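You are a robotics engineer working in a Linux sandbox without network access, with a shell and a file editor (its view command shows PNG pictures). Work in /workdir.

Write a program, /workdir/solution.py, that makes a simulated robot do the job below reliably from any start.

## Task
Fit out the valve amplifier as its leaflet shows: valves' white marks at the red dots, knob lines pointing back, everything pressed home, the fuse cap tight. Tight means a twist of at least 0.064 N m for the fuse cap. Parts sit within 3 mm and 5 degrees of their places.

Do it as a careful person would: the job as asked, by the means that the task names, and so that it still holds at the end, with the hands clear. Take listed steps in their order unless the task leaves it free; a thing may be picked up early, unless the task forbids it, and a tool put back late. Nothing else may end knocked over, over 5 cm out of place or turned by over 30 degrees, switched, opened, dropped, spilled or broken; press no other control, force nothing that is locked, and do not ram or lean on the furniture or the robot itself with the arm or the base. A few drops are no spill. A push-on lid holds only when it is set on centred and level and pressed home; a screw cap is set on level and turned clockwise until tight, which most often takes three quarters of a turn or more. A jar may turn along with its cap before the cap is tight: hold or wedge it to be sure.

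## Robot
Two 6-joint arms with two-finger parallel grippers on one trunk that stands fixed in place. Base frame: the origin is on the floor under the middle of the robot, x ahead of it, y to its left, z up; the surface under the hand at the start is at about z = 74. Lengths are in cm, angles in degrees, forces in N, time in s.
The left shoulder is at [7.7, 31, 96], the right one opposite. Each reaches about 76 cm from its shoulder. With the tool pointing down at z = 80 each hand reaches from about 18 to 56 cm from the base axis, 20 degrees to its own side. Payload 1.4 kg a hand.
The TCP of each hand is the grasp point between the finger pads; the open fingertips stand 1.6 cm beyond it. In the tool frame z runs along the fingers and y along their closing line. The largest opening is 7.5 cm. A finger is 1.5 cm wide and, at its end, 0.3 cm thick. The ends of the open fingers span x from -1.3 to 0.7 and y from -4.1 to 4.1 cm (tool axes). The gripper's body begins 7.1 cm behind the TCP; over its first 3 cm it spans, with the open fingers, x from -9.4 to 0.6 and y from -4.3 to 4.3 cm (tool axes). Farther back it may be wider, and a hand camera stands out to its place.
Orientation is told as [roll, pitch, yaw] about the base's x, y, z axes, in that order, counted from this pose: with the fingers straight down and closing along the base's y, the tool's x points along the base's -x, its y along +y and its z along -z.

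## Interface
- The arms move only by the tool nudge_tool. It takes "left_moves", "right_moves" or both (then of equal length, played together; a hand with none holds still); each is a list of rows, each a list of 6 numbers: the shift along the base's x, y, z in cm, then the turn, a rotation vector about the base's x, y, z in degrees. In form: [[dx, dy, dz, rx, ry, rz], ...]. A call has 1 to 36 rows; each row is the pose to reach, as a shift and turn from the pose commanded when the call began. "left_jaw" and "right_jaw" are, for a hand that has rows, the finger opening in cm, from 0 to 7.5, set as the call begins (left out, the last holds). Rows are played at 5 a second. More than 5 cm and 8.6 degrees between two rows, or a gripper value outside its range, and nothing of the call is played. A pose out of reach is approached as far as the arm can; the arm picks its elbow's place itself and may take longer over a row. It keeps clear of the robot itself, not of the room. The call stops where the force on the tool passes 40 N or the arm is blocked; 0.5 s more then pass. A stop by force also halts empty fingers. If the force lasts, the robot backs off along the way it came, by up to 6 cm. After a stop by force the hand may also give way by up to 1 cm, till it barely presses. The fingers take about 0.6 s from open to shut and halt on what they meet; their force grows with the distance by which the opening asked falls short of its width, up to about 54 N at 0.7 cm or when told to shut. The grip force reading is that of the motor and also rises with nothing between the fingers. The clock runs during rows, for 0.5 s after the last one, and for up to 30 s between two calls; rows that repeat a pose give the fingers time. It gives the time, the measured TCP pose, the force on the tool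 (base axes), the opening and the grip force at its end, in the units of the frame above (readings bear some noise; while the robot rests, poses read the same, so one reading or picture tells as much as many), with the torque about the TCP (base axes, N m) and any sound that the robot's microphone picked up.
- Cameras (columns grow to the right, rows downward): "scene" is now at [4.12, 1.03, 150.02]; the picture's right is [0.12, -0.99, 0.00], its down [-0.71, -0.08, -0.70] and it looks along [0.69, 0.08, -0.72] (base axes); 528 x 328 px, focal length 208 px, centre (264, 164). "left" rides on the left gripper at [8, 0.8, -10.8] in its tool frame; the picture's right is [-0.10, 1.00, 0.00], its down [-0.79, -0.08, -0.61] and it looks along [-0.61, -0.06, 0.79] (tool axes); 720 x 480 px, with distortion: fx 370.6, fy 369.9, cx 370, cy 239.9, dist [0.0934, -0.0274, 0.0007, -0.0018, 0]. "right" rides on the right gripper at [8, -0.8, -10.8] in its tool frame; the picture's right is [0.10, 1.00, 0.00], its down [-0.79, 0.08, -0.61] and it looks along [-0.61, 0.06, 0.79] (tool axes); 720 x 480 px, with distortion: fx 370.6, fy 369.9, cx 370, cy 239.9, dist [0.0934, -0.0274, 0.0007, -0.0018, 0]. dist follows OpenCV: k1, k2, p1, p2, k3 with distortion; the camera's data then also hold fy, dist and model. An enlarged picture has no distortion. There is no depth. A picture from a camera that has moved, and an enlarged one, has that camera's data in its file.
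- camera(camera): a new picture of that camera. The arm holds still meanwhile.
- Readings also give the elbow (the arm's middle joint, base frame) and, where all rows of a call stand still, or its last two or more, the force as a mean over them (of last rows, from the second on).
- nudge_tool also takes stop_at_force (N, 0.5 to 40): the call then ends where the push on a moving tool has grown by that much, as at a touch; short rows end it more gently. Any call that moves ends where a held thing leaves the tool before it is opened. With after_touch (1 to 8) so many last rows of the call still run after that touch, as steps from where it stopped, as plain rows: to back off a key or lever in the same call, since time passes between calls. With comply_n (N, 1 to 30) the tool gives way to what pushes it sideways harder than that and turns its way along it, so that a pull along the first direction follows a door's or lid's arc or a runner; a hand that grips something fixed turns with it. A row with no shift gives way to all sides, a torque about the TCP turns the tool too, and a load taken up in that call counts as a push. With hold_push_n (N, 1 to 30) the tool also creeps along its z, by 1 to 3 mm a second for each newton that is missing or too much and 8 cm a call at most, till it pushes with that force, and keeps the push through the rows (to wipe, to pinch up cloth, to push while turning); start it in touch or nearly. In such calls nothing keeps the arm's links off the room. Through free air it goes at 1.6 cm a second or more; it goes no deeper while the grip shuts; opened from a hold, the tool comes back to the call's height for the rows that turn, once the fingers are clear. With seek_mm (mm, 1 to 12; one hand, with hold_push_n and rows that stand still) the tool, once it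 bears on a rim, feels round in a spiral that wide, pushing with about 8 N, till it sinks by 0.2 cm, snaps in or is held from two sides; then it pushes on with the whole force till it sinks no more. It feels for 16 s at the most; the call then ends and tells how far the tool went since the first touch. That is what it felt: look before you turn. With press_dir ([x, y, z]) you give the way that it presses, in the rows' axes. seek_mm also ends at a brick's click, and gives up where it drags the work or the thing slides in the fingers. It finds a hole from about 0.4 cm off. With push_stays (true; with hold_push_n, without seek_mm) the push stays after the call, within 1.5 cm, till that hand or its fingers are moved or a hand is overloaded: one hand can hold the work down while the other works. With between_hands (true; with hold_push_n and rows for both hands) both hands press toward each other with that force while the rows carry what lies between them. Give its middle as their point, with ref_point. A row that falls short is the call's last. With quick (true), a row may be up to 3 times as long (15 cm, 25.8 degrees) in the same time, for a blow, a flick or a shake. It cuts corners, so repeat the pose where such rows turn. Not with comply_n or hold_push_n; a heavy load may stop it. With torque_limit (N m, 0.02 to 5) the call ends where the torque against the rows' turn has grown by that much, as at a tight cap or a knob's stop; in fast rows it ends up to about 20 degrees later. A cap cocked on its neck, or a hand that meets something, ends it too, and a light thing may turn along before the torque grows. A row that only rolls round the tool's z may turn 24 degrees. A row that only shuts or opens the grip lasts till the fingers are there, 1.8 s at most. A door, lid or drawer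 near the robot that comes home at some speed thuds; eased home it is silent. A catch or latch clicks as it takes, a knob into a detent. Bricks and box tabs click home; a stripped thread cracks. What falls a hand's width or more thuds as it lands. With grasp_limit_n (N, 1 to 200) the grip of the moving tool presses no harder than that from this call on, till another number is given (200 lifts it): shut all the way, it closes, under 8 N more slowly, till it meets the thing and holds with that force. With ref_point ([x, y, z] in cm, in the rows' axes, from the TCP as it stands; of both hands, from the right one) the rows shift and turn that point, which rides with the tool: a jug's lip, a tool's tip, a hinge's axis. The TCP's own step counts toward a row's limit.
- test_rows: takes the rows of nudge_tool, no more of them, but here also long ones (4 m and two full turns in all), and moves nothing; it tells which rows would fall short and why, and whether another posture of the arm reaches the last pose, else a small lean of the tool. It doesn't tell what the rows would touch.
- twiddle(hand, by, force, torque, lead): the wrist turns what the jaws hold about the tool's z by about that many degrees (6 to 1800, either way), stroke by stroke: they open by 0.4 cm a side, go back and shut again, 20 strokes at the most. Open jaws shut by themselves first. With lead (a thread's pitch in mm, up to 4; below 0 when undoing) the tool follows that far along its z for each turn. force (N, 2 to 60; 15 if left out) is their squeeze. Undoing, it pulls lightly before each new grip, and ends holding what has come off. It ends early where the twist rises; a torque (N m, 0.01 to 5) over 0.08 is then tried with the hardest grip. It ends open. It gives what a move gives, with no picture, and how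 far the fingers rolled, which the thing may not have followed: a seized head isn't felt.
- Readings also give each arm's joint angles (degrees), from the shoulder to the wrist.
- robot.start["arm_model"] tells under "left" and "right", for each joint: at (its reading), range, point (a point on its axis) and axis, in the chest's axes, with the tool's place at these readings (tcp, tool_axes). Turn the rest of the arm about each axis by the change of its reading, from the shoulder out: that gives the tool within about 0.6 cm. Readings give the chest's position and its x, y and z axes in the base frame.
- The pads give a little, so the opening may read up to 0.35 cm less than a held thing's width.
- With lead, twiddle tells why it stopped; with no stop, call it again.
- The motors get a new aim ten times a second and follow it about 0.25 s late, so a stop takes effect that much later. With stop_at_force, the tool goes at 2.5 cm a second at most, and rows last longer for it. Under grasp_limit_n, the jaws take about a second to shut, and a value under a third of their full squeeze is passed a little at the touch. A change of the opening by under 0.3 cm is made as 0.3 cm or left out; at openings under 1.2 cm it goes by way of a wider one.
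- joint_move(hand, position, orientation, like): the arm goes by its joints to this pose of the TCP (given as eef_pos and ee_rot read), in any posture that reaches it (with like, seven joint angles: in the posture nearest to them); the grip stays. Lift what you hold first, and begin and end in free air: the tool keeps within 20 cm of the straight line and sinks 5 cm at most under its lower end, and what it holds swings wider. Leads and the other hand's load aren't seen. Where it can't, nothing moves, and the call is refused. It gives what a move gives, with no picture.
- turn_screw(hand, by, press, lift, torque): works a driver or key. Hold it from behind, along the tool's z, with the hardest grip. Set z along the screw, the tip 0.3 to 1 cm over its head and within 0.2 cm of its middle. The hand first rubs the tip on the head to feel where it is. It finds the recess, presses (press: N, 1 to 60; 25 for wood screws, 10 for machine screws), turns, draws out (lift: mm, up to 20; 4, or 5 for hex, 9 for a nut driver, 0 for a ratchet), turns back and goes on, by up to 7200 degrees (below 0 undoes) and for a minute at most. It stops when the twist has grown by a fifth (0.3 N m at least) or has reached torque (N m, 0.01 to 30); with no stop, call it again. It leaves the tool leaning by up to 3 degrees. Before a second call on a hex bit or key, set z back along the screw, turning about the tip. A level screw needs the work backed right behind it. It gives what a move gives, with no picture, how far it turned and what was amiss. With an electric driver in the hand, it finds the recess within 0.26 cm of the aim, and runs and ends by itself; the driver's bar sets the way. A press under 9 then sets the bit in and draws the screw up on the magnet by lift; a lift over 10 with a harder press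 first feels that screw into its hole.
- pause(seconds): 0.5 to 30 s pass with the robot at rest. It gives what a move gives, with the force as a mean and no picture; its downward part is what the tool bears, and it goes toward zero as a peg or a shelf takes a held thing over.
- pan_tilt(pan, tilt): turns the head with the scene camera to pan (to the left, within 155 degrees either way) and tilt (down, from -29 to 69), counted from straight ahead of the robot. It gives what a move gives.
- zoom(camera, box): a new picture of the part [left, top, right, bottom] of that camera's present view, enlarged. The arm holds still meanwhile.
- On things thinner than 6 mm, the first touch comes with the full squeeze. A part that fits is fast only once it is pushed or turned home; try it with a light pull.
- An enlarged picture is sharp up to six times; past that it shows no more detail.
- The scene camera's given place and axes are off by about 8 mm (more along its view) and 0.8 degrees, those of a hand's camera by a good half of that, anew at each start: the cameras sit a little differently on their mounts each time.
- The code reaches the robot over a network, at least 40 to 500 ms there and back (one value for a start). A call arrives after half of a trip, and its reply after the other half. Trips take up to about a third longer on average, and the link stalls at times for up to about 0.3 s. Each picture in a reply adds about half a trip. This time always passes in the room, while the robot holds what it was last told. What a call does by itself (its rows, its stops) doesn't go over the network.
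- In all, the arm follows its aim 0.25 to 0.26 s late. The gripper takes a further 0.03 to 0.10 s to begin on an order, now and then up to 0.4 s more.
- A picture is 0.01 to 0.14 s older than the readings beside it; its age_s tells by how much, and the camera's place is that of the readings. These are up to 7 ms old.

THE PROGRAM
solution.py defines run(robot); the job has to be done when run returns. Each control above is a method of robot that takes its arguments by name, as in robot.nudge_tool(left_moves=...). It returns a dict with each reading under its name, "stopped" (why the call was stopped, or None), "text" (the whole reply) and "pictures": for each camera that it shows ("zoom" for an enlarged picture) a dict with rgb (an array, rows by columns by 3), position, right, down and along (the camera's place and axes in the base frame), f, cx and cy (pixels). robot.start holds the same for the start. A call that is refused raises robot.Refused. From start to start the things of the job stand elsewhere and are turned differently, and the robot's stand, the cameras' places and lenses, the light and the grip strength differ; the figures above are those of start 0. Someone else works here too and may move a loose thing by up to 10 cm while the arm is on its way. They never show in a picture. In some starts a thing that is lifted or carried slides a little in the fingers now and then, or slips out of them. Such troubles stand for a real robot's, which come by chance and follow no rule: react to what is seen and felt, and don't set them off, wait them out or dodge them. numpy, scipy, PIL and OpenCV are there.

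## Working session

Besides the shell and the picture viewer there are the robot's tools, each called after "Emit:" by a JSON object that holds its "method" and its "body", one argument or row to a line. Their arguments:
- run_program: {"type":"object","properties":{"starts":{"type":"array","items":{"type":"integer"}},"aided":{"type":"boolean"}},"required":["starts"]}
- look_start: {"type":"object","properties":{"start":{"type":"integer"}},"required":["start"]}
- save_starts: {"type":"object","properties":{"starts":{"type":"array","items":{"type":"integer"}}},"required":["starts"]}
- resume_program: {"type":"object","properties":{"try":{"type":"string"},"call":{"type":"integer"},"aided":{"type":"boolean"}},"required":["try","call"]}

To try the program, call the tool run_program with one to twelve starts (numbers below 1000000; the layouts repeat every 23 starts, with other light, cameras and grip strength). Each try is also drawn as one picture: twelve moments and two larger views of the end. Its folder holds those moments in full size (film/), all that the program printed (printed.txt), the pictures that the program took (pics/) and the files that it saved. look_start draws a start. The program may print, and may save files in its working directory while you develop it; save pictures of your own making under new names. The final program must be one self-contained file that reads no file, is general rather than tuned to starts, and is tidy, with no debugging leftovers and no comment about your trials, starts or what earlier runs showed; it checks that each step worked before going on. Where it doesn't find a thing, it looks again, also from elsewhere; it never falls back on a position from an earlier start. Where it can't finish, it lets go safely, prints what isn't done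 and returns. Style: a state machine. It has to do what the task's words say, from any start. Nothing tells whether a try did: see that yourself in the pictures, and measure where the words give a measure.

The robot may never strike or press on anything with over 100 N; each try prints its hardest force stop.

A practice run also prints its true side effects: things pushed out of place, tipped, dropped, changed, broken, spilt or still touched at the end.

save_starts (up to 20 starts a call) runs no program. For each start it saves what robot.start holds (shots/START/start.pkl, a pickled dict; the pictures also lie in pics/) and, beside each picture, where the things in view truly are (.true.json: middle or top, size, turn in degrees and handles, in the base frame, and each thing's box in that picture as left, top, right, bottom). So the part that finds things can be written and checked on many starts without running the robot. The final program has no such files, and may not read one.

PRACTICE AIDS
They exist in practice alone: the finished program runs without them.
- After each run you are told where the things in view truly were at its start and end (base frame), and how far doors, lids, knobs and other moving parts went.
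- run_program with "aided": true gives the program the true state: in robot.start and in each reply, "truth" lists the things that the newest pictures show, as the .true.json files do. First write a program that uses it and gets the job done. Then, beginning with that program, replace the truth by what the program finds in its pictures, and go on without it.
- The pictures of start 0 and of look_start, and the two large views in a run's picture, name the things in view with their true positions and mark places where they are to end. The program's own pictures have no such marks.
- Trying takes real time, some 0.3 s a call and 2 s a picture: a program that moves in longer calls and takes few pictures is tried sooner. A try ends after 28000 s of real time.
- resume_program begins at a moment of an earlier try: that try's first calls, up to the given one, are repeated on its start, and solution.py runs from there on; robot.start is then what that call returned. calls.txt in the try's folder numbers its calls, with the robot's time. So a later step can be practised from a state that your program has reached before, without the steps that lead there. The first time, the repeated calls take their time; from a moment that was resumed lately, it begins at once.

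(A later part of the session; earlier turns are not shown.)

```bash
cd /workdir && cat src/kin.py src/vision.py
```

```text
import math
import numpy as np
import cv2
from scipy import ndimage, optimize
from scipy.spatial.transform import Rotation

# ---------------------------------------------------------------- geometry

UP = np.array([0.0, 0.0, 1.0])
TOOL_DOWN = np.diag([-1.0, 1.0, -1.0])


def vec(*values):
    return np.array(values, float)


def unit(v):
    return v / np.linalg.norm(v, axis=-1, keepdims=True)


def wrap(degrees):
    return (degrees + 180.0) % 360.0 - 180.0


def rot(rotvec):
    """Rotation matrix of a rotation vector in degrees."""
    return cv2.Rodrigues(np.radians(np.asarray(rotvec, float)))[0]


def rotvec(matrix):
    return Rotation.from_matrix(matrix).as_rotvec(degrees=True)


def rot_z(degrees):
    c, s = math.cos(math.radians(degrees)), math.sin(math.radians(degrees))
    return np.array([[c, -s, 0], [s, c, 0], [0, 0, 1.0]])


def rot_y(degrees):
    c, s = math.cos(math.radians(degrees)), math.sin(math.radians(degrees))
    return np.array([[c, 0, s], [0, 1.0, 0], [-s, 0, c]])


def rot_x(degrees):
    c, s = math.cos(math.radians(degrees)), math.sin(math.radians(degrees))
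    return np.array([[1.0, 0, 0], [0, c, -s], [0, s, c]])


def pose(position=(0, 0, 0), rotation=None):
    T = np.eye(4)
    T[:3, 3] = position
    if rotation is not None:
        T[:3, :3] = rotation
    return T


def inverse(T):
    return pose(-T[:3, :3].T @ T[:3, 3], T[:3, :3].T)


def apply(T, points):
    return np.asarray(points, float) @ T[:3, :3].T + T[:3, 3]


def shifted(T, shift):
    return pose(T[:3, 3] + shift, T[:3, :3])


def difference(goal, start):
    """Shift and turn (base axes) that lead from one pose to another."""
    return np.r_[goal[:3, 3] - start[:3, 3], rotvec(goal[:3, :3] @ start[:3, :3].T)]


def stepped(T, step):
    return pose(T[:3, 3] + step[:3], rot(step[3:]) @ T[:3, :3])


def hand_rotation(heading, lean):
    """Jaws level, the camera behind the fingers looking toward heading, fingers leaning that way."""
    return rot_z(heading) @ rot_y(-lean) @ TOOL_DOWN


# -------------------------------------------------------------- kinematics

class Kinematics:
    """Closed-form model of one arm, with its lengths taken from the robot's arm model."""

    def __init__(self, model, chest):
        keep = [0, 1, 3, 4, 5, 6]
        point = np.array(model["point"], float)[keep] + chest
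        axis = np.array(model["axis"], float)[keep]
        at = np.array(model["at"], float)[keep]
        self.limits = np.array(model["range"], float)[keep]
        self.foot = vec(point[0, 0], point[0, 1], point[1, 2])
        self.side = float(np.sign(axis[0, 2]))
        self.offset = np.linalg.norm(point[1, :2] - point[0, :2])
        self.upper = np.linalg.norm(point[2] - point[1])
        fore = point[3] - point[2]
        self.fore = np.linalg.norm(fore)
        self.crank = at[1] + at[2] - math.degrees(math.atan2(np.hypot(*fore[:2]), fore[2]))
        self.wrist = np.linalg.norm(np.cross(point[4] - point[3], axis[4]))
        centre = point[4] - axis[4] * np.dot(point[4] - point[3], axis[4])
        self.reach = np.array(model["tool_axes"], float) @ (np.array(model["tcp"]) + chest - centre)
        self.reach[1] = 0.0

    def frames(self, q):
        """Points and axes of the six joints, and the tool's pose."""
        plane = rot_z(self.side * q[0])
        across, up = plane[:, 1], UP
        shoulder = self.foot + self.offset * plane[:, 0]
        elbow = shoulder + self.upper * (plane @ rot_y(q[1]))[:, 2]
        wrist = elbow + self.fore * (plane @ rot_y(q[1] + q[2] - self.crank))[:, 2]
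        link = plane @ rot_y(q[1] + q[2] + q[3])
        centre = wrist + self.wrist * link[:, 2]
        R = link @ rot_x(self.side * (q[4] - 90.0)) @ rot_z(q[5] * self.side)
        points = np.array([self.foot, shoulder, elbow, wrist, centre, centre])
        axes = np.array([self.side * up, across, across, across, self.side * link[:, 0], self.side * R[:, 2]])
        return points, axes, pose(centre + R @ self.reach, R)

    def solve(self, T):
        """Joint angles (elbow up) for a tool pose, or None where it is out of reach."""
        R = T[:3, :3]
        centre = T[:3, 3] - R @ self.reach - self.foot
        heading = math.degrees(math.atan2(centre[1], centre[0]))
        local = rot_z(-heading) @ R
        swing = -math.degrees(math.asin(np.clip(local[1, 2], -1, 1)))
        pitch = math.degrees(math.atan2(local[0, 2], local[2, 2])) % 360.0
        last = (rot_y(pitch) @ rot_x(swing)).T @ local
        roll = math.degrees(math.atan2(last[1, 0], last[0, 0]))
        out = math.hypot(centre[0], centre[1]) - self.offset - self.wrist * math.sin(math.radians(pitch))
        high = centre[2] - self.wrist * math.cos(math.radians(pitch))
        span = math.hypot(out, high)
        cosine = (span ** 2 - self.upper ** 2 - self.fore ** 2) / (2 * self.upper * self.fore)
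        if abs(cosine) > 1:
            return None
        bend = math.acos(cosine)
        lift = math.degrees(math.atan2(out, high) - math.atan2(self.fore * math.sin(bend),
                                                               self.upper + self.fore * cosine))
        elbow = math.degrees(bend) + self.crank
        return vec(self.side * heading, lift, elbow, pitch - lift - elbow, 90 + self.side * swing,
                   self.side * roll)

    def jacobian(self, q):
        """Shift (cm) and turn (degrees) of the tool for a degree at each joint."""
        points, axes, T = self.frames(q)
        return np.vstack([np.radians(np.cross(axes, T[:3, 3] - points)).T, axes.T])
# ------------------------------------------------------------------ solids

class Lathe:
    """A solid of revolution about z, given by (radius, height) corners from the bottom up."""

    def __init__(self, profile):
        self.r, self.z = np.array(profile, float).T
        self.radius, self.bottom, self.top = self.r.max(), self.z[0], self.z[-1]
        self.low, self.high = vec(-self.radius, -self.radius, self.bottom), vec(self.radius, self.radius, self.top)

    def radius_at(self, z):
        return np.interp(z, self.z + np.arange(len(self.z)) * 1e-6, self.r)

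    def distance(self, points):
        out = np.hypot(points[..., 0], points[..., 1]) - self.radius_at(points[..., 2])
        beyond = np.maximum(self.bottom - points[..., 2], points[..., 2] - self.top)
        return np.where((out > 0) & (beyond > 0), np.hypot(out, beyond), np.maximum(out, beyond))


class Box:
    def __init__(self, low, high):
        self.low, self.high = vec(*low), vec(*high)
        self.middle, self.half = (self.high + self.low) / 2, (self.high - self.low) / 2

    def distance(self, points):
        d = np.abs(points - self.middle) - self.half
        return np.linalg.norm(np.maximum(d, 0), axis=-1) + np.minimum(d.max(axis=-1), 0)


class Gripper:
    """The hand in its tool frame, at a given opening."""
    Z = vec(-6.0, -5.2, -4.6, -3.6, -2.8, -1.6, -0.5, 1.6)
    BACK = vec(-9.7, -9.6, -7.5, -5.6, -4.7, -3.5, -2.6, -0.8)
    THICK = vec(2.6, 2.6, 2.6, 1.9, 1.5, 1.05, 0.7, 0.3)
    FRONT = 0.55

    def __init__(self, opening):
        self.gap = opening / 2
        wide = max(5.5, self.gap + 2.6)
        self.rack = Box((-9.7, -wide, -8.5), (0.7, wide, -5.8))
        self.low, self.high = self.rack.low, vec(0.7, wide, self.Z[-1])

    def distance(self, points):
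        x, y, z = points[..., 0], np.abs(points[..., 1]) - self.gap, points[..., 2]
        finger = np.maximum.reduce([x - self.FRONT, 0.75 * (np.interp(z, self.Z, self.BACK) - x), -y,
                                    y - np.interp(z, self.Z, self.THICK), z - self.Z[-1], self.Z[0] - z])
        return np.minimum(finger, self.rack.distance(points))

    def skin(self):
        """Points on the hand's surface: the fingers first, then rack, motor and camera."""
        fingers = []
        for z in np.linspace(self.Z[-1], self.Z[0], 12):
            back, thick = np.interp(z, self.Z, self.BACK), np.interp(z, self.Z, self.THICK)
            for x in np.linspace(back, self.FRONT, 2 + int((self.FRONT - back) / 1.5)):
                fingers += [(x, side * (self.gap + t), z) for side in (-1, 1) for t in (0, thick)]
        wide = self.rack.half[1]
        body = [(x, y, z) for x in np.linspace(-9.7, 0.7, 7) for y in np.linspace(-wide, wide, 7)
                for z in (-5.8, -8.5)]
        body += [(-4.4 + 3.2 * math.cos(a), 3.2 * math.sin(a), z) for z in (-11, -13, -15, -17, -19, -21)
                 for a in np.arange(0, 6.28, 0.785)]
        body += [(x, 0, -11.5) for x in (0.5, 2, 3.5, 5, 6.5)]
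        body += [(8.5 + 1.7 * math.cos(a), y, -11.8 + 1.7 * math.sin(a)) for y in (-2, 0, 2)
                 for a in np.arange(0, 6.28, 1.57)]
        return np.array(fingers), np.array(body)


def hidden(points, eye, solids):
    """Which points are screened from the eye by solids, each as (shape, pose, margin)."""
    screened = np.zeros(len(points), bool)
    for shape, place, margin in solids:
        back = inverse(place)
        start = apply(back, points)
        way = apply(back, eye) - start + 1e-9
        length = np.linalg.norm(way, axis=1)
        way /= length[:, None]
        first, last = (shape.low - margin - start) / way, (shape.high + margin - start) / way
        near = np.maximum(np.minimum(first, last).max(axis=1), 0.1)
        far = np.minimum(np.maximum(first, last).min(axis=1), length)
        hit = (near < far) & ~screened
        if hit.any():
            steps = np.linspace(near[hit], far[hit], int(np.clip((far - near)[hit].max() / 0.13, 4, 70)), axis=1)
            screened[hit] = (shape.distance(start[hit, None] + way[hit, None] * steps[..., None]) < margin).any(axis=1)
    return screened


# ---------------------------------------------------------------- pictures

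class View:
    """A picture with its lens; points are given in the camera's own frame."""

    def __init__(self, picture):
        self.rgb = np.asarray(picture["rgb"], np.float32)
        self.size = vec(self.rgb.shape[1], self.rgb.shape[0])
        self.focal = vec(picture["f"], picture.get("fy") or picture["f"])
        self.centre = vec(picture["cx"], picture["cy"]) - 0.5
        self.dist = np.array(picture.get("dist") if picture.get("dist") is not None else [0] * 5, float)
        u, _, vt = np.linalg.svd(np.array([picture["right"], picture["down"], picture["along"]], float).T)
        self.pose = pose(picture["position"], u @ vt)

    def project(self, points):
        depth = np.maximum(points[..., 2], 0.5)
        x, y = points[..., 0] / depth, points[..., 1] / depth
        if self.dist.any():
            k1, k2, p1, p2, k3 = self.dist
            r = np.minimum(x * x + y * y, 2.0)
            gain = 1 + r * (k1 + r * (k2 + r * k3))
            x, y = (x * gain + 2 * p1 * x * y + p2 * (r + 2 * x * x),
                    y * gain + 2 * p2 * x * y + p1 * (r + 2 * y * y))
        return np.stack([x, y], axis=-1) * self.focal + self.centre

    def rays(self, pixels):
        flat = ((np.asarray(pixels, float) - self.centre) / self.focal).reshape(-1, 1, 2)
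        flat = cv2.undistortPoints(flat, np.eye(3), self.dist).reshape(-1, 2)
        return unit(np.c_[flat, np.ones(len(flat))])

    def contains(self, pixels, border=3):
        return ((pixels > border) & (pixels < self.size - 1 - border)).all(axis=-1)

    def sample(self, pixels, image=None):
        """Colours (or values of another image of this size) at the pixels."""
        image = self.rgb if image is None else image
        flat = np.asarray(pixels, np.float32).reshape(-1, 2)
        padded = np.resize(flat, (-(-len(flat) // 1024), 1024, 2))
        values = cv2.remap(image, padded, None, cv2.INTER_LINEAR, borderMode=cv2.BORDER_REPLICATE)
        return values.reshape((-1,) + image.shape[2:])[:len(flat)].reshape(pixels.shape[:-1] + image.shape[2:])


# ------------------------------------------------- fitting models to pictures

class Marks:
    """Points of a model: on edges (with their tangents) or the middles of small dark spots."""

    def __init__(self, points=(), tangents=(), spot=0.0):
        self.points = np.array(points, float).reshape(-1, 3)
        self.tangents = np.broadcast_to(np.array(tangents, float).reshape(-1, 3), self.points.shape)
        self.spot = np.broadcast_to(np.array(spot, float), len(self.points))

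    def __add__(self, other):
        return Marks(np.r_[self.points, other.points], np.r_[self.tangents, other.tangents],
                     np.r_[self.spot, other.spot])

    def __getitem__(self, keep):
        return Marks(self.points[keep], self.tangents[keep], self.spot[keep])

    def __len__(self):
        return len(self.points)

    def moved(self, T):
        return Marks(apply(T, self.points), self.tangents @ T[:3, :3].T, self.spot)


def line_marks(start, end, spacing):
    start, end = vec(*start), vec(*end)
    count = max(1, int(np.linalg.norm(end - start) / spacing))
    return Marks(start + (end - start) * (np.arange(count)[:, None] + 0.5) / count, unit(end - start))


def ring_marks(radius, height, spacing):
    angle = np.linspace(0, 2 * np.pi, max(12, int(2 * np.pi * radius / spacing)), endpoint=False)
    c, s = np.cos(angle), np.sin(angle)
    return Marks(np.c_[radius * c, radius * s, 0 * c + height], np.c_[-s, c, 0 * c])


def flank_marks(lower, upper, eye, spacing):
    """The two outline edges of the cone between two (radius, height) corners."""
    (r1, z1), (r2, z2) = lower, upper
    cosine = (r1 + (r2 - r1) / (z2 - z1) * (eye[2] - z1)) / max(math.hypot(eye[0], eye[1]), 1e-6)
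    marks = Marks()
    if abs(cosine) < 0.97:
        for side in (-1, 1):
            a = math.atan2(eye[1], eye[0]) + side * math.acos(cosine)
            c, s = math.cos(a), math.sin(a)
            marks += line_marks((r1 * c, r1 * s, z1), (r2 * c, r2 * s, z2), spacing)
    return marks


def dome_marks(radius, base, top, eye):
    """The outline of a dome, half an ellipsoid, that rises from the height base to top."""
    size, centre = vec(radius, radius, top - base), vec(0, 0, base)
    toward = (eye - centre) / size
    far = toward @ toward
    side = unit(np.cross(UP, toward))
    up, angle = unit(np.cross(toward, side)), np.linspace(0.1, np.pi - 0.1, 24)[:, None]
    points = toward / far + math.sqrt(max(1 - 1 / far, 0)) * (np.cos(angle) * side + np.sin(angle) * up)
    return Marks(centre + size * points, unit(size * (np.cos(angle) * up - np.sin(angle) * side)))


def normals_of(view, T, marks):
    """Pixels of the marks, their normals in the picture and the pixels to a cm there."""
    inside = apply(T, marks.points)
    pixels = view.project(inside)
    along = unit(view.project(apply(T, marks.points + 0.01 * marks.tangents)) - pixels + 1e-9)
    return pixels, along[:, ::-1] * (1, -1), view.focal[0] / inside[:, 2]


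def find_edges(view, T, marks, reach):
    """For each mark the nearest strong edge across it: pixel, normal and weight."""
    pixels, normals, scale = normals_of(view, T, marks)
    span = max(1.5, reach * float(np.median(scale)))
    step = max(0.5, span / 12)
    half = int(span / step) + 6
    across = np.arange(-half, half + 1) * step
    aside = np.linspace(-1, 1, 5) * float(np.clip(0.04 * np.median(scale), 1.2, 4))
    grid = (pixels[:, None, None] + normals[:, None, None] * across[:, None, None]
            + (normals[:, ::-1] * (1, -1))[:, None, None] * aside[:, None])
    profile = view.sample(grid).mean(axis=2)
    blur = max(0.9 / step, 1.0)
    slope = np.linalg.norm(ndimage.gaussian_filter1d(profile, blur, axis=1, order=1), axis=-1) * blur
    level = ndimage.gaussian_filter1d(profile.mean(axis=-1), 2 * blur, axis=1)
    strength = slope / (0.012 * level + 0.7)
    peak = (slope >= np.roll(slope, 1, 1)) & (slope > np.roll(slope, -1, 1)) & (np.abs(across) <= span)
    merit = peak * strength / (strength + 4) * np.exp(-(across / span) ** 2)
    row, best = np.arange(len(pixels)), np.clip(merit.argmax(axis=1), 1, len(across) - 2)
    a, b, c = (slope[row, best + k] for k in (-1, 0, 1))
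    offset = across[best] + step * np.clip(0.5 * (a - c) / np.minimum(a - 2 * b + c, -1e-6), -1, 1)
    weight = np.clip((strength[row, best] - 1.0) / 2.5, 0, 1) * peak[row, best]
    return pixels + normals * offset[:, None], normals, weight


def find_spots(view, T, marks, reach):
    """For each mark the middle of the nearest dark spot in its level plane: pixel and weight."""
    found, weight = np.zeros((len(marks), 2)), np.zeros(len(marks))
    for size in np.unique(marks.spot):
        which = marks.spot == size
        step = size / 3
        half = int((reach + 2.5 * size) / step)
        axis = np.arange(-half, half + 1) * step
        grid = np.stack(np.meshgrid(axis, axis, [0.0], indexing="ij"), axis=-1)[:, :, 0]
        shade = view.sample(view.project(apply(T, marks.points[which, None, None] + grid)))[..., 1]
        wide = ndimage.gaussian_filter(shade, (0, 4.5, 4.5), mode="nearest")
        dark = 1 - ndimage.gaussian_filter(shade, (0, 2, 2), mode="nearest") / (wide + 1)
        far = np.linalg.norm(grid, axis=-1)
        peak = (dark == ndimage.maximum_filter(dark, (1, 3, 3))) & (far <= reach + step)
        merit = peak * np.clip(dark, 0, 0.1) * np.exp(-(far / (reach + step)) ** 2)
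        row = np.arange(which.sum())
        i, j = np.clip(np.unravel_index(merit.reshape(len(row), -1).argmax(axis=1), far.shape), 1, 2 * half - 1)
        middle = dark[row, i, j]
        point, roundness = marks.points[which] + grid[i, j], []
        for k, (a, c) in enumerate(((dark[row, i - 1, j], dark[row, i + 1, j]),
                                    (dark[row, i, j - 1], dark[row, i, j + 1]))):
            curve = np.minimum(a - 2 * middle + c, -1e-6)
            point[:, k] += step * np.clip(0.5 * (a - c) / curve, -1, 1)
            roundness.append(-curve)
        found[which] = view.project(apply(T, point))
        weight[which] = (np.clip((middle - 0.015) / 0.03, 0, 1) * peak[row, i, j]
                         * (np.minimum(*roundness) > 0.15 * np.maximum(*roundness)))
    return found, weight


class Fit:
    """A model's pose in the camera's frame, the share of its marks that were met, and its covariance."""

    def __init__(self, T, support, count, covariance):
        self.T, self.support, self.count, self.covariance = T, support, count, covariance


def nudged(T, step):
    return T @ pose(step[:3], rot(step[3:]))


def own_step(T, start):
    """The step, in the model's own axes, that leads from start to T."""
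    d = inverse(start) @ T
    return np.r_[d[:3, 3], rotvec(d[:3, :3])]


def pixel_slopes(view, T, points):
    base = view.project(apply(T, points))
    return base, np.stack([(view.project(apply(nudged(T, e * 0.01), points)) - base) / 0.01 for e in np.eye(6)], -1)


def visible_marks(view, T, marks):
    inside = apply(T, marks.points)
    return marks[view.contains(view.project(inside)) & (inside[:, 2] > 2)]


def refine(views, marks_for, T, prior, spread, reaches):
    """Move the model onto the pictures' edges and spots, searching ever less far."""
    stiffness = np.linalg.inv(spread) if np.ndim(spread) == 2 else np.diag(1.0 / np.square(spread))
    support, total, normal = 0.0, 0, stiffness
    for reach in reaches:
        marks, pairs, total = marks_for(T), [], 0
        for view in views:
            seen = visible_marks(view, T, marks)
            edges, spots = seen[seen.spot == 0], seen[seen.spot > 0]
            total += len(edges) + 4 * len(spots)
            if len(edges):
                pairs.append((view, edges.points) + find_edges(view, T, edges, reach) + (1.0,))
            if len(spots):
                found, weight = find_spots(view, T, spots, reach)
                pairs += [(view, spots.points, found, np.tile(n, (len(spots), 1)), weight, 2.0) for n in np.eye(2)]
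        if total < 8:
            return Fit(T, 0.0, total, np.linalg.inv(stiffness))
        for _ in range(3):
            normal, pull, support = stiffness.copy(), -stiffness @ own_step(T, prior), 0.0
            for view, points, found, normals, weight, worth in pairs:
                pixels, slopes = pixel_slopes(view, T, points)
                miss = ((found - pixels) * normals).sum(axis=1)
                J = np.einsum("nk,nkp->np", normals, slopes)
                noise = np.maximum(0.35 * reach * view.focal[0] / apply(T, points)[:, 2], 0.6)
                agree = weight / (1 + (miss / noise) ** 2) ** 2
                w = worth * agree / noise ** 2 / 2
                normal += J.T @ (J * w[:, None])
                pull += J.T @ (w * miss)
                support += worth * (np.minimum(2 * weight, 1) * (np.abs(miss) < 1.5 * noise)).sum()
            T = nudged(T, np.linalg.solve(normal, pull))
    return Fit(T, support / total, total, np.linalg.inv(normal))


def evidence_maps(view, blur):
    """Blurred maps of edge direction (three tensor parts) and of small dark spots."""
    smooth = cv2.GaussianBlur(view.rgb, (0, 0), max(0.8, blur / 4))
    gain = max(0.9, blur / 4) / (0.012 * smooth.mean(axis=2) + 0.7) / 8
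    gx, gy = (cv2.Sobel(smooth, cv2.CV_32F, *order) * gain[..., None] for order in ((1, 0), (0, 1)))
    tensor = np.stack([(gx * gx).sum(2), (gx * gy).sum(2), (gy * gy).sum(2)], axis=-1)
    tensor /= (tensor[..., 0] + tensor[..., 2] + 9)[..., None]
    green = cv2.GaussianBlur(view.rgb[..., 1], (0, 0), 0.7)
    size = 2 * int(2.5 * blur) + 3
    ground = cv2.morphologyEx(green, cv2.MORPH_CLOSE, np.ones((size, size), np.uint8))
    dark = np.clip(4 * (1 - green / (ground + 1)) - 0.4, 0, 1) * (ground > 0.7 * np.percentile(green, 80))
    dark = cv2.dilate(dark.astype(np.float32), np.ones((int(blur) | 1,) * 2, np.uint8))
    return cv2.GaussianBlur(np.dstack([tensor, dark]).astype(np.float32), (0, 0), 0.7 * blur)


def search(view, marks, T, shifts, variants, grain, keep):
    """The best few poses among the variants of T, each shifted by each of the shifts (model axes)."""
    marks = visible_marks(view, T, marks)
    if len(marks) < 6:
        return [T]
    marks = marks[(marks.spot > 0) | (np.arange(len(marks)) % (1 + len(marks) // 220) == 0)]
    maps = evidence_maps(view, max(1.0, grain * view.focal[0] / np.median(apply(T, marks.points)[:, 2])))
    scores = []
    for variant in variants:
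        base, slopes = pixel_slopes(view, variant, marks.points)
        nx, ny = normals_of(view, variant, marks)[1].T
        pixels = base + np.einsum("nkp,sp->snk", slopes[..., :3], shifts)
        m = view.sample(pixels, maps)
        edge = m[..., 0] * (nx * nx - 0.5 * ny * ny) + 3 * m[..., 1] * nx * ny + m[..., 2] * (ny * ny - 0.5 * nx * nx)
        scores.append((np.where(marks.spot > 0, 3 * m[..., 3], edge) * view.contains(pixels)).sum(axis=1))
    scores = np.array(scores)
    best, score, chosen = scores.argmax(axis=0), scores.max(axis=0), []
    for _ in range(keep):
        k = int(score.argmax())
        chosen.append(variants[best[k]] @ pose(shifts[k]))
        score[np.linalg.norm(shifts - shifts[k], axis=1) < 3 * grain] = -np.inf
    return chosen


def disc(radius, step, first=(1, 0, 0), second=(0, 1, 0)):
    """A grid of shifts over a disc in the plane of two directions."""
    axis = np.arange(-int(radius / step), int(radius / step) + 1) * step
    a, b = (g.ravel() for g in np.meshgrid(axis, axis))
    return (np.outer(a, first) + np.outer(b, second))[np.hypot(a, b) <= radius]
```

```bash
cd /workdir && cat src/model.py src/parts.py src/see.py
```

```text
# ------------------------------------------------- the amplifier and its parts
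# The amplifier's frame lies on the table under its middle, x toward its back.

TABLE = 74.0
SOCKET_TOP = 6.9
PLATE = SOCKET_TOP - 1.7
SOCKET_Y = {"driver": 8.8, "output L": 2.7, "output R": -3.1, "rectifier": -8.9}
HOLES = np.array([(-0.6, 0.595), (-0.6, -0.595), (0.55, 0.555), (0.55, -0.555), (-1.39, 0.0)])
FRONT_ROW = -5.84
DIALS = {"small knob": (6.2, 1.448), "large knob": (0.0, 1.9)}
HOLDER_Y = -8.5
SOCKET = Lathe([(1.8, PLATE), (1.8, SOCKET_TOP)])
SHAFT = Lathe([(0.62, PLATE), (0.62, PLATE + 0.25), (0.3, PLATE + 0.25), (0.3, PLATE + 1.49)])
HOLDER = Lathe([(0.937, PLATE), (0.937, PLATE + 1.3), (0.625, PLATE + 1.3), (0.625, PLATE + 2.13)])
TRANSFORMERS = [Box((4.0, 5.5, PLATE), (8.4, 10.9, 10.2)), Box((4.0, -1.1, PLATE), (8.4, 4.3, 10.2)),
                Box((4.0, -11.1, PLATE), (8.4, -3.4, 11.4))]
CHASSIS = [(box, np.eye(4)) for box in (Box((-8.5, -12, 0), (8.5, 12, PLATE)), Box((-8.7, 12, 0), (8.7, 13.2, PLATE + 0.2)),
                                        Box((-8.7, -13.2, 0), (8.7, -12, PLATE + 0.2)))]
FITTINGS = ([(SOCKET, pose((0, y, 0))) for y in SOCKET_Y.values()]
            + [(SHAFT, pose((FRONT_ROW, y, 0))) for y, _ in DIALS.values()]
            + [(HOLDER, pose((FRONT_ROW, HOLDER_Y, 0)))] + [(box, np.eye(4)) for box in TRANSFORMERS])


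def amplifier_marks(eye, screens=()):
    """Holes, dots, dial ticks and edges of the amplifier that can be seen from the eye."""
    marks = Marks([(x, y + dy, SOCKET_TOP) for y in SOCKET_Y.values() for x, dy in HOLES], (1, 0, 0), 0.21)
    for y, radius in DIALS.values():
        angles = np.radians(27.0 * np.arange(-5, 6))
        marks += Marks([(FRONT_ROW + radius * math.cos(a), y + radius * math.sin(a), PLATE) for a in angles],
                       (1, 0, 0), 0.1)
    marks += line_marks((-8.31, -11.5, PLATE - 0.13), (-8.31, 11.5, PLATE - 0.13), 0.7)
    for y in (-11.9, 11.92):
        marks += line_marks((-8, y, PLATE - 0.04), (3.5, y, PLATE - 0.04), 0.7)
    for box in TRANSFORMERS:
        low, high = box.middle[1] - box.half[1] + 0.5, box.middle[1] + box.half[1] - 0.5
        marks += line_marks((4.03, low, PLATE), (4.03, high, PLATE), 0.9)
    for y in SOCKET_Y.values():
        marks += ring_marks(1.77, SOCKET_TOP - 0.03, 0.8).moved(pose((0, y, 0)))
    at = vec(FRONT_ROW, HOLDER_Y, 0)
    corners = list(zip(HOLDER.r, HOLDER.z))
    holder = flank_marks(*corners[:2], eye - at, 0.2) + flank_marks(*corners[2:], eye - at, 0.2)
    for corner in (corners[0], corners[1], corners[3], (0.34, HOLDER.top - 0.02)):
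        holder += ring_marks(*corner, 0.25)
    marks += holder.moved(pose(at))
    solids = [(shape, place, -0.06) for shape, place in FITTINGS] + list(screens)
    return marks[~hidden(marks.points, eye, solids)]


def finger_marks(opening):
    """The outline of the two fingers as their own camera sees it, in the tool frame."""
    outer = [(0.45, 0.27, 1.55), (0.45, 0.74, -1.08), (0.5, 1.24, -2.4), (0.55, 1.77, -3.8)]
    inner = [(0.35, 0.0, 1.6), (-0.75, 0.0, 1.6), (-2.6, 0.06, -0.4), (-4.08, 0.12, -2.4)]
    marks = Marks()
    for side in (-1, 1):
        for corners in (outer, inner):
            corners = [(x, side * (opening / 2 + y), z) for x, y, z in corners]
            for start, end in zip(corners, corners[1:]):
                marks += line_marks(start, end, 0.2)
        marks += Marks([(0.42, side * (opening / 2 + y), 1.6) for y in (0.1, 0.135, 0.17)], (0, 1, 0))
    return marks
class Badge:
    """A stripe that shows how a round thing is turned: (x, z) points along its middle, and half its angle."""

    def __init__(self, points, half):
        self.points, self.half = np.insert(np.array(points, float), 1, 0.0, axis=1), half

    def turn(self, view, T, solids):
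        """By how many degrees the thing at T has to be turned for its stripe to match the picture, or None."""
        points = np.array([self.points @ rot_z(angle).T for angle in range(360)])
        pixels = view.project(apply(T, points))
        seen = ~hidden(points.reshape(-1, 3), inverse(T)[:3, 3], solids).reshape(360, -1) & view.contains(pixels)
        shade = np.log(view.sample(pixels) + 8) * seen[..., None]

        def mean(offset, reach):
            total, count = (np.roll(ndimage.uniform_filter1d(a.sum(axis=1).astype(float), 2 * reach + 1, 0, mode="wrap"),
                                    -offset, 0) for a in (shade, seen))
            return total / np.maximum(count, 0.01)[:, None], count > 0.3 * len(self.points)

        (inside, known), (left, left_known), (right, right_known) = (
            mean(0, int(self.half) - 1), mean(int(self.half) + 5, 3), mean(-int(self.half) - 5, 3))
        contrast = np.sqrt(np.maximum(((inside - left) * (inside - right)).sum(axis=1), 0))
        contrast *= known & left_known & right_known
        best = int(contrast.argmax())
        rival = contrast[np.abs(wrap(np.arange(360) - best)) > 2 * self.half].max()
        self.last = contrast[best], rival
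        return float(wrap(best)) if contrast[best] > max(0.2, 1.8 * rival) else None


class Thing:
    """Something that can be fitted to a picture, by the circles and outlines of its round body."""
    keyed = False        # whether its turn about its axis matters
    badge = None         # the stripe that shows this turn
    rings = ()           # sharp circular edges, as (radius, height)
    flanks = ()          # sharp outlines, as pairs of (radius, height)
    spacing = 0.12       # distance between marks along an edge
    place = None         # its pose in the base frame, once it is found

    def details(self, eye):
        return Marks()

    def marks(self, eye, screens):
        """The marks that can be seen from the eye (own frame) past the screens."""
        marks = self.details(eye)
        for ring in self.rings:
            marks += ring_marks(*ring, self.spacing)
        for flank in self.flanks:
            marks += flank_marks(*flank, eye, self.spacing)
        return marks[~hidden(marks.points, eye, [(self.opaque, np.eye(4), -0.04)] + screens)]


class Amplifier(Thing):
    name, keyed = "amplifier", True

    def marks(self, eye, screens):
        return amplifier_marks(eye, screens)


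class Block(Thing):
    """A wooden block in which parts stand."""
    keyed = True

    def __init__(self, name, depth, width, height):
        self.name = name
        self.body = self.opaque = Box((-depth / 2, -width / 2, 0), (depth / 2, width / 2, height))

    def details(self, eye):
        (x, y, z), marks = self.body.high, Marks()
        corners = [(x, y), (-x, y), (-x, -y), (x, -y)]
        for first, second in zip(corners, corners[1:] + corners[:1]):
            for start, end in (((*first, 0), (*second, 0)), ((*first, z), (*second, z)), ((*first, 0), (*first, z))):
                marks += line_marks(start, end, x / 10)
        return marks


class Part(Thing):
    """A loose part. Its frame lies in the middle of its underside, x toward the amplifier's back when fitted."""
    stands = 0.0         # height of its frame over the table where it is laid out
    hangs = 0.0          # how far it reaches below its frame
    draw = 0.0           # how far it sticks in the block that holds it
    pad = (-0.3, 0.0, 0.8)
    squeeze = 40.0
    leeway = 0.08        # how far off it may be aimed at its opening
    fastening = "press"  # the state that makes it fast
    leans = range(10, 56, 5)
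    turns = range(-90, 91, 10)

    def __init__(self, name, profile, seat, gates, grip_height):
        self.name, self.seat = name, pose(seat)
        self.body = self.opaque = Lathe(profile)
        self.gates, self.grip_height = gates, grip_height
        self.width = 2 * float(self.body.radius_at(grip_height))
        self.standoff = self.body.top - grip_height + 3.5
        self.fitted = False

    def hold(self, heading, lean):
        """The tool's pose in the part's frame."""
        R = hand_rotation(heading, lean)
        return pose(vec(0, 0, self.grip_height) - R @ self.pad, R)

    def skin(self):
        r = self.body.radius
        return np.array([(r * math.cos(a), r * math.sin(a), z) for a in np.arange(0, 6.28, 0.785)
                         for z in np.linspace(-self.hangs, self.body.top, 4)])


class Valve(Part):
    keyed, stands, hangs, draw, pad = True, 2.0, 1.4, 1.4, (0.0, 0.0, 0.0)
    turns = range(-50, 51, 10)
    badge = Badge([(-1.48, z) for z in np.linspace(0.4, 1.7, 6)], 8.2)

    def __init__(self, name, height, collar, disc, bulbous):
        self.glass, self.collar = [(1.4, 2.3), (1.4, height - 1.35)], collar
        if bulbous:
            self.glass = [(1.35, 2.3), (1.74, 0.425 * height), (1.9, 0.617 * height), (1.36, 0.797 * height),
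                          (1.36, height - 1.22)]
        profile = [(1.46, 0), (1.46, collar), *self.glass, (1.1, height - 0.45), (0.5, height)]
        super().__init__(name, profile, (0, SOCKET_Y[name], SOCKET_TOP), (1.45,), 0.59 * height if bulbous else 5.0)
        self.opaque = Lathe([(1.46, 0), (1.46, collar), (0.5, collar), (0.5, 3.0), (0.85, 3.0), (0.85, disc),
                             (1.15, disc), (1.15, height - 0.75), (0.5, height - 0.15)])
        self.rings = ((1.46, 0.0), (1.46, collar), (1.362, collar), (1.16, disc))
        self.flanks = (((1.46, 0.05), (1.46, 2.05)), *zip(self.glass, self.glass[1:]))

    def details(self, eye):
        marks = dome_marks(*self.glass[-1], self.body.top, eye)
        for side in (-1, 1):
            marks += line_marks((-1.474, side * 0.21, 0.25), (-1.474, side * 0.21, 1.85), 0.08)
            pin = vec(-0.6, side * 0.595, 0)
            marks += flank_marks((0.184, -1.27), (0.184, 0), eye - pin, 0.1).moved(pose(pin))
        for z in (0.18, self.collar - 0.18):
            marks += line_marks((-1.474, -0.15, z), (-1.474, 0.15, z), 0.08)
        return marks


class Shield(Part):
    pad, spacing = (0.0, 0.0, 0.0), 0.2
    rings = ((2.05, 0.0), (2.0, 9.6), (0.78, 9.6))
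    flanks = (((2.05, 0.1), (2.05, 9.4)),)

    def __init__(self):
        super().__init__("shield", [(2.05, 0), (2.05, 9.6)], (0, SOCKET_Y["driver"], PLATE), (9.1, 1.7), 7.6)


class Fuse(Part):
    stands, draw, squeeze, spacing, fastening = 0.4, 1.2, 25.0, 0.05, "lower"
    rings = ((0.3175, 0.055), (0.263, 0.61), (0.3175, 2.645), (0.263, 3.2))
    flanks = (((0.3175, 0.08), (0.3175, 0.52)), ((0.292, 0.7), (0.292, 2.5)), ((0.3175, 2.68), (0.3175, 3.12)))

    def __init__(self):
        super().__init__("fuse", [(0.3175, 0), (0.3175, 3.2)], (FRONT_ROW, HOLDER_Y, PLATE), (2.13,), 2.75)
        self.opaque = Lathe([(0.26, 0), (0.3175, 0.055), (0.3175, 0.55), (0.26, 0.61), (0, 0.61), (0, 2.59), (0.26, 2.59),
                             (0.3175, 2.645), (0.3175, 3.145), (0.26, 3.2)])


class Cap(Part):
    fastening, leans = "set_on", (35, 40)
    rings = ((0.98, 0.0), (0.91, 2.2))
    flanks = (((0.99, 0.05), (0.99, 2.05)),)

    def __init__(self):
        super().__init__("fuse cap", [(1.0, 0), (1.0, 2.2)], (FRONT_ROW, HOLDER_Y, PLATE + 1.3), (0.83,), 1.55)


class Knob(Part):
    keyed, spacing, squeeze = True, 0.07, 50.0

    def __init__(self, name, radius):
        skirt, self.face = 1.1 * radius, 0.9 * radius
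        profile = [(skirt, 0), (skirt, 0.2), (radius, 0.35), (radius, 1.76), (self.face, 1.9)]
        super().__init__(name, profile, (FRONT_ROW, DIALS[name][0], PLATE + 0.3), (1.3,), 1.3)
        self.badge = Badge([(x * self.face, 1.92) for x in np.linspace(0.45, 0.9, 6)], 7.0 / self.face)
        self.rings, self.flanks = ((skirt, 0.0), (self.face, 1.9)), (((radius - 0.02, 0.5), (radius - 0.02, 1.7)),)

    def details(self, eye):
        sides = (line_marks((0.2, y, 1.926), (self.face - 0.05, y, 1.926), 0.05) for y in (-0.085, 0.085))
        return sum(sides, Marks())


def parts_in_order():
    return [Valve("rectifier", 8.7, 2.087, 7.15, True), Valve("output R", 9.3, 2.11, 7.5, True),
            Valve("output L", 9.3, 2.11, 7.5, True), Valve("driver", 7.4, 2.16, 6.61, False), Shield(), Fuse(), Cap(),
            Knob("small knob", 1.05), Knob("large knob", 1.45)]


ROBOT_PLATE = Box((-9, -42, 86.5), (16, 42, 89.5))
# ------------------------------------------------- seeing with a hand camera

def calibrate_mount(arm, view):
    """Find where the hand camera truly sits from the open fingers in its picture."""
    T, marks = inverse(arm.mount), finger_marks(arm.opening)
    depths = [shifted(T, (0, 0, d)) for d in np.arange(-1.6, 1.7, 0.2)]
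    starts = search(view, marks, T, disc(1.6, 0.08, arm.mount[:3, 0], arm.mount[:3, 1]), depths, 0.08, 3)
    fits = [refine([view], lambda _: marks, start, start, (1, 1, 1, 0.4, 0.4, 0.4), (0.2, 0.12, 0.08, 0.05, 0.05))
            for start in starts]
    best = max(fits, key=lambda fit: fit.support)
    if best.support > 0.75:
        arm.mount = inverse(best.T)
    return best.support > 0.75


def marks_past(thing, expected, arm, room):
    """A function from the thing's pose in the camera's frame to the marks that nothing hides."""
    back = inverse(arm.tool @ arm.mount @ expected)
    screens = [(shape, back @ at, margin) for shape, at, margin in room.screens(thing)]

    def marks_for(T):
        hand = (Gripper(arm.opening), inverse(arm.mount @ T), 0.07 if thing in room.parts else 0.15)
        return thing.marks(inverse(T)[:3, 3], screens + [hand])

    return marks_for


def in_sight(arm, thing, room):
    """The share of a standing thing's marks that the hand camera should see from where it is."""
    T = inverse(arm.tool @ arm.mount) @ thing.place
    marks = visible_marks(arm.lens, T, marks_past(thing, T, arm, room)(T))
    return len(marks) / len(thing.marks(inverse(T)[:3, 3], []))


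def best_fit(views, marks_for, expected, spread, turns):
    """Fit from the expected pose; where that is poor, search as far round it as it is in doubt."""
    doubt = math.sqrt(np.linalg.eigvalsh(spread[:3, :3])[-1])
    fits = [refine(views, marks_for, expected, expected, spread, (0.3, 0.2, 0.12, 0.07, 0.05))]
    if fits[0].support < 0.75:
        grain = float(np.clip(doubt / 3, 0.06, 0.2))
        heights = math.sqrt(spread[2, 2]) * (np.linspace(-1.5, 1.5, 5) if doubt > 0.4 else vec(-1.5, 0, 1.5))
        variants = [expected @ pose((0, 0, z), rot_z(turn)) for turn in turns for z in heights]
        for start in search(views[0], marks_for(expected), expected, disc(min(3 * doubt + 0.4, 3.5), grain),
                            variants, grain, 3):
            reaches = [reach for reach in (0.5, 0.4, 0.3, 0.2, 0.12, 0.07, 0.05) if reach <= 2.5 * grain + 0.06]
            fits.append(refine(views, marks_for, start, expected, spread, reaches))
    return max(fits, key=lambda fit: fit.support * fit.count ** 0.5)


def sight(arm, views, thing, room):
    """Find a standing thing in the hand camera's pictures; correct the belief about hand and thing by it."""
    expected, slopes = arm.belief.expect(arm.joints, arm.mount, thing)
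    spread = slopes @ arm.belief.covariance @ slopes.T
    if thing is room.amplifier:
        spread += np.diag(vec(0.02, 0.02, 0.02, 0.05, 0.05, 0.05) ** 2)
    else:
        ray = 0.008 * inverse(expected)[:3, 3]
        spread += np.diag(vec(0.03, 0.03, 0.03, 1.5, 1.5, 1.0) ** 2) + np.outer(np.r_[ray, 0, 0, 0], np.r_[ray, 0, 0, 0])
    turns = math.sqrt(spread[5, 5]) * np.linspace(-2, 2, 5) if thing.keyed else (0,)
    fit = best_fit(views, marks_past(thing, expected, arm, room), expected, spread, turns)
    if fit.support > 0.5:
        arm.belief.learn(slopes, spread, own_step(fit.T, expected), fit.covariance)
    return fit


def sight_bent(arm, view, room, force):
    """Find the amplifier while a push bends the arm, which teaches nothing about the arm at rest."""
    expected = inverse(arm.tool @ arm.mount) @ room.amplifier.place
    spread = spread_in_hand(arm.mount @ expected, np.zeros(3), (1 + force / 5) * vec(0.12, 0.12, 0.12, 0.4, 0.4, 0.4))
    return best_fit([view], marks_past(room.amplifier, expected, arm, room), expected, spread, (0,))


def spread_in_hand(held, pivot, sigmas):
    """Covariance, in a held part's axes, of shifts and of turns about a pivot given in the tool's axes."""
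    R, slopes = held[:3, :3], np.eye(6)
    slopes[:3, 3:] = np.radians(np.cross(np.eye(3), held[:3, 3] - pivot)).T
    slopes = np.vstack([R.T @ slopes[:3], R.T @ slopes[3:]]) * sigmas
    return slopes @ slopes.T


def sight_held(arm, views, part, room):
    """Find how the part sits between the fingers."""
    expected = inverse(arm.mount) @ arm.held
    spread = spread_in_hand(arm.held, vec(*part.pad), vec(0.25, 0.08, 0.25, 1.5, 2.5, 1.5))
    marks_for = marks_past(part, expected, arm, room)
    fit = best_fit(views, marks_for, expected, spread, (-4, 0, 4) if part.keyed else (0,))
    if fit.support > 0.5:
        arm.held = arm.mount @ refine(views, marks_for, fit.T, expected, spread, (0.04, 0.025, 0.025)).T
    return fit
```

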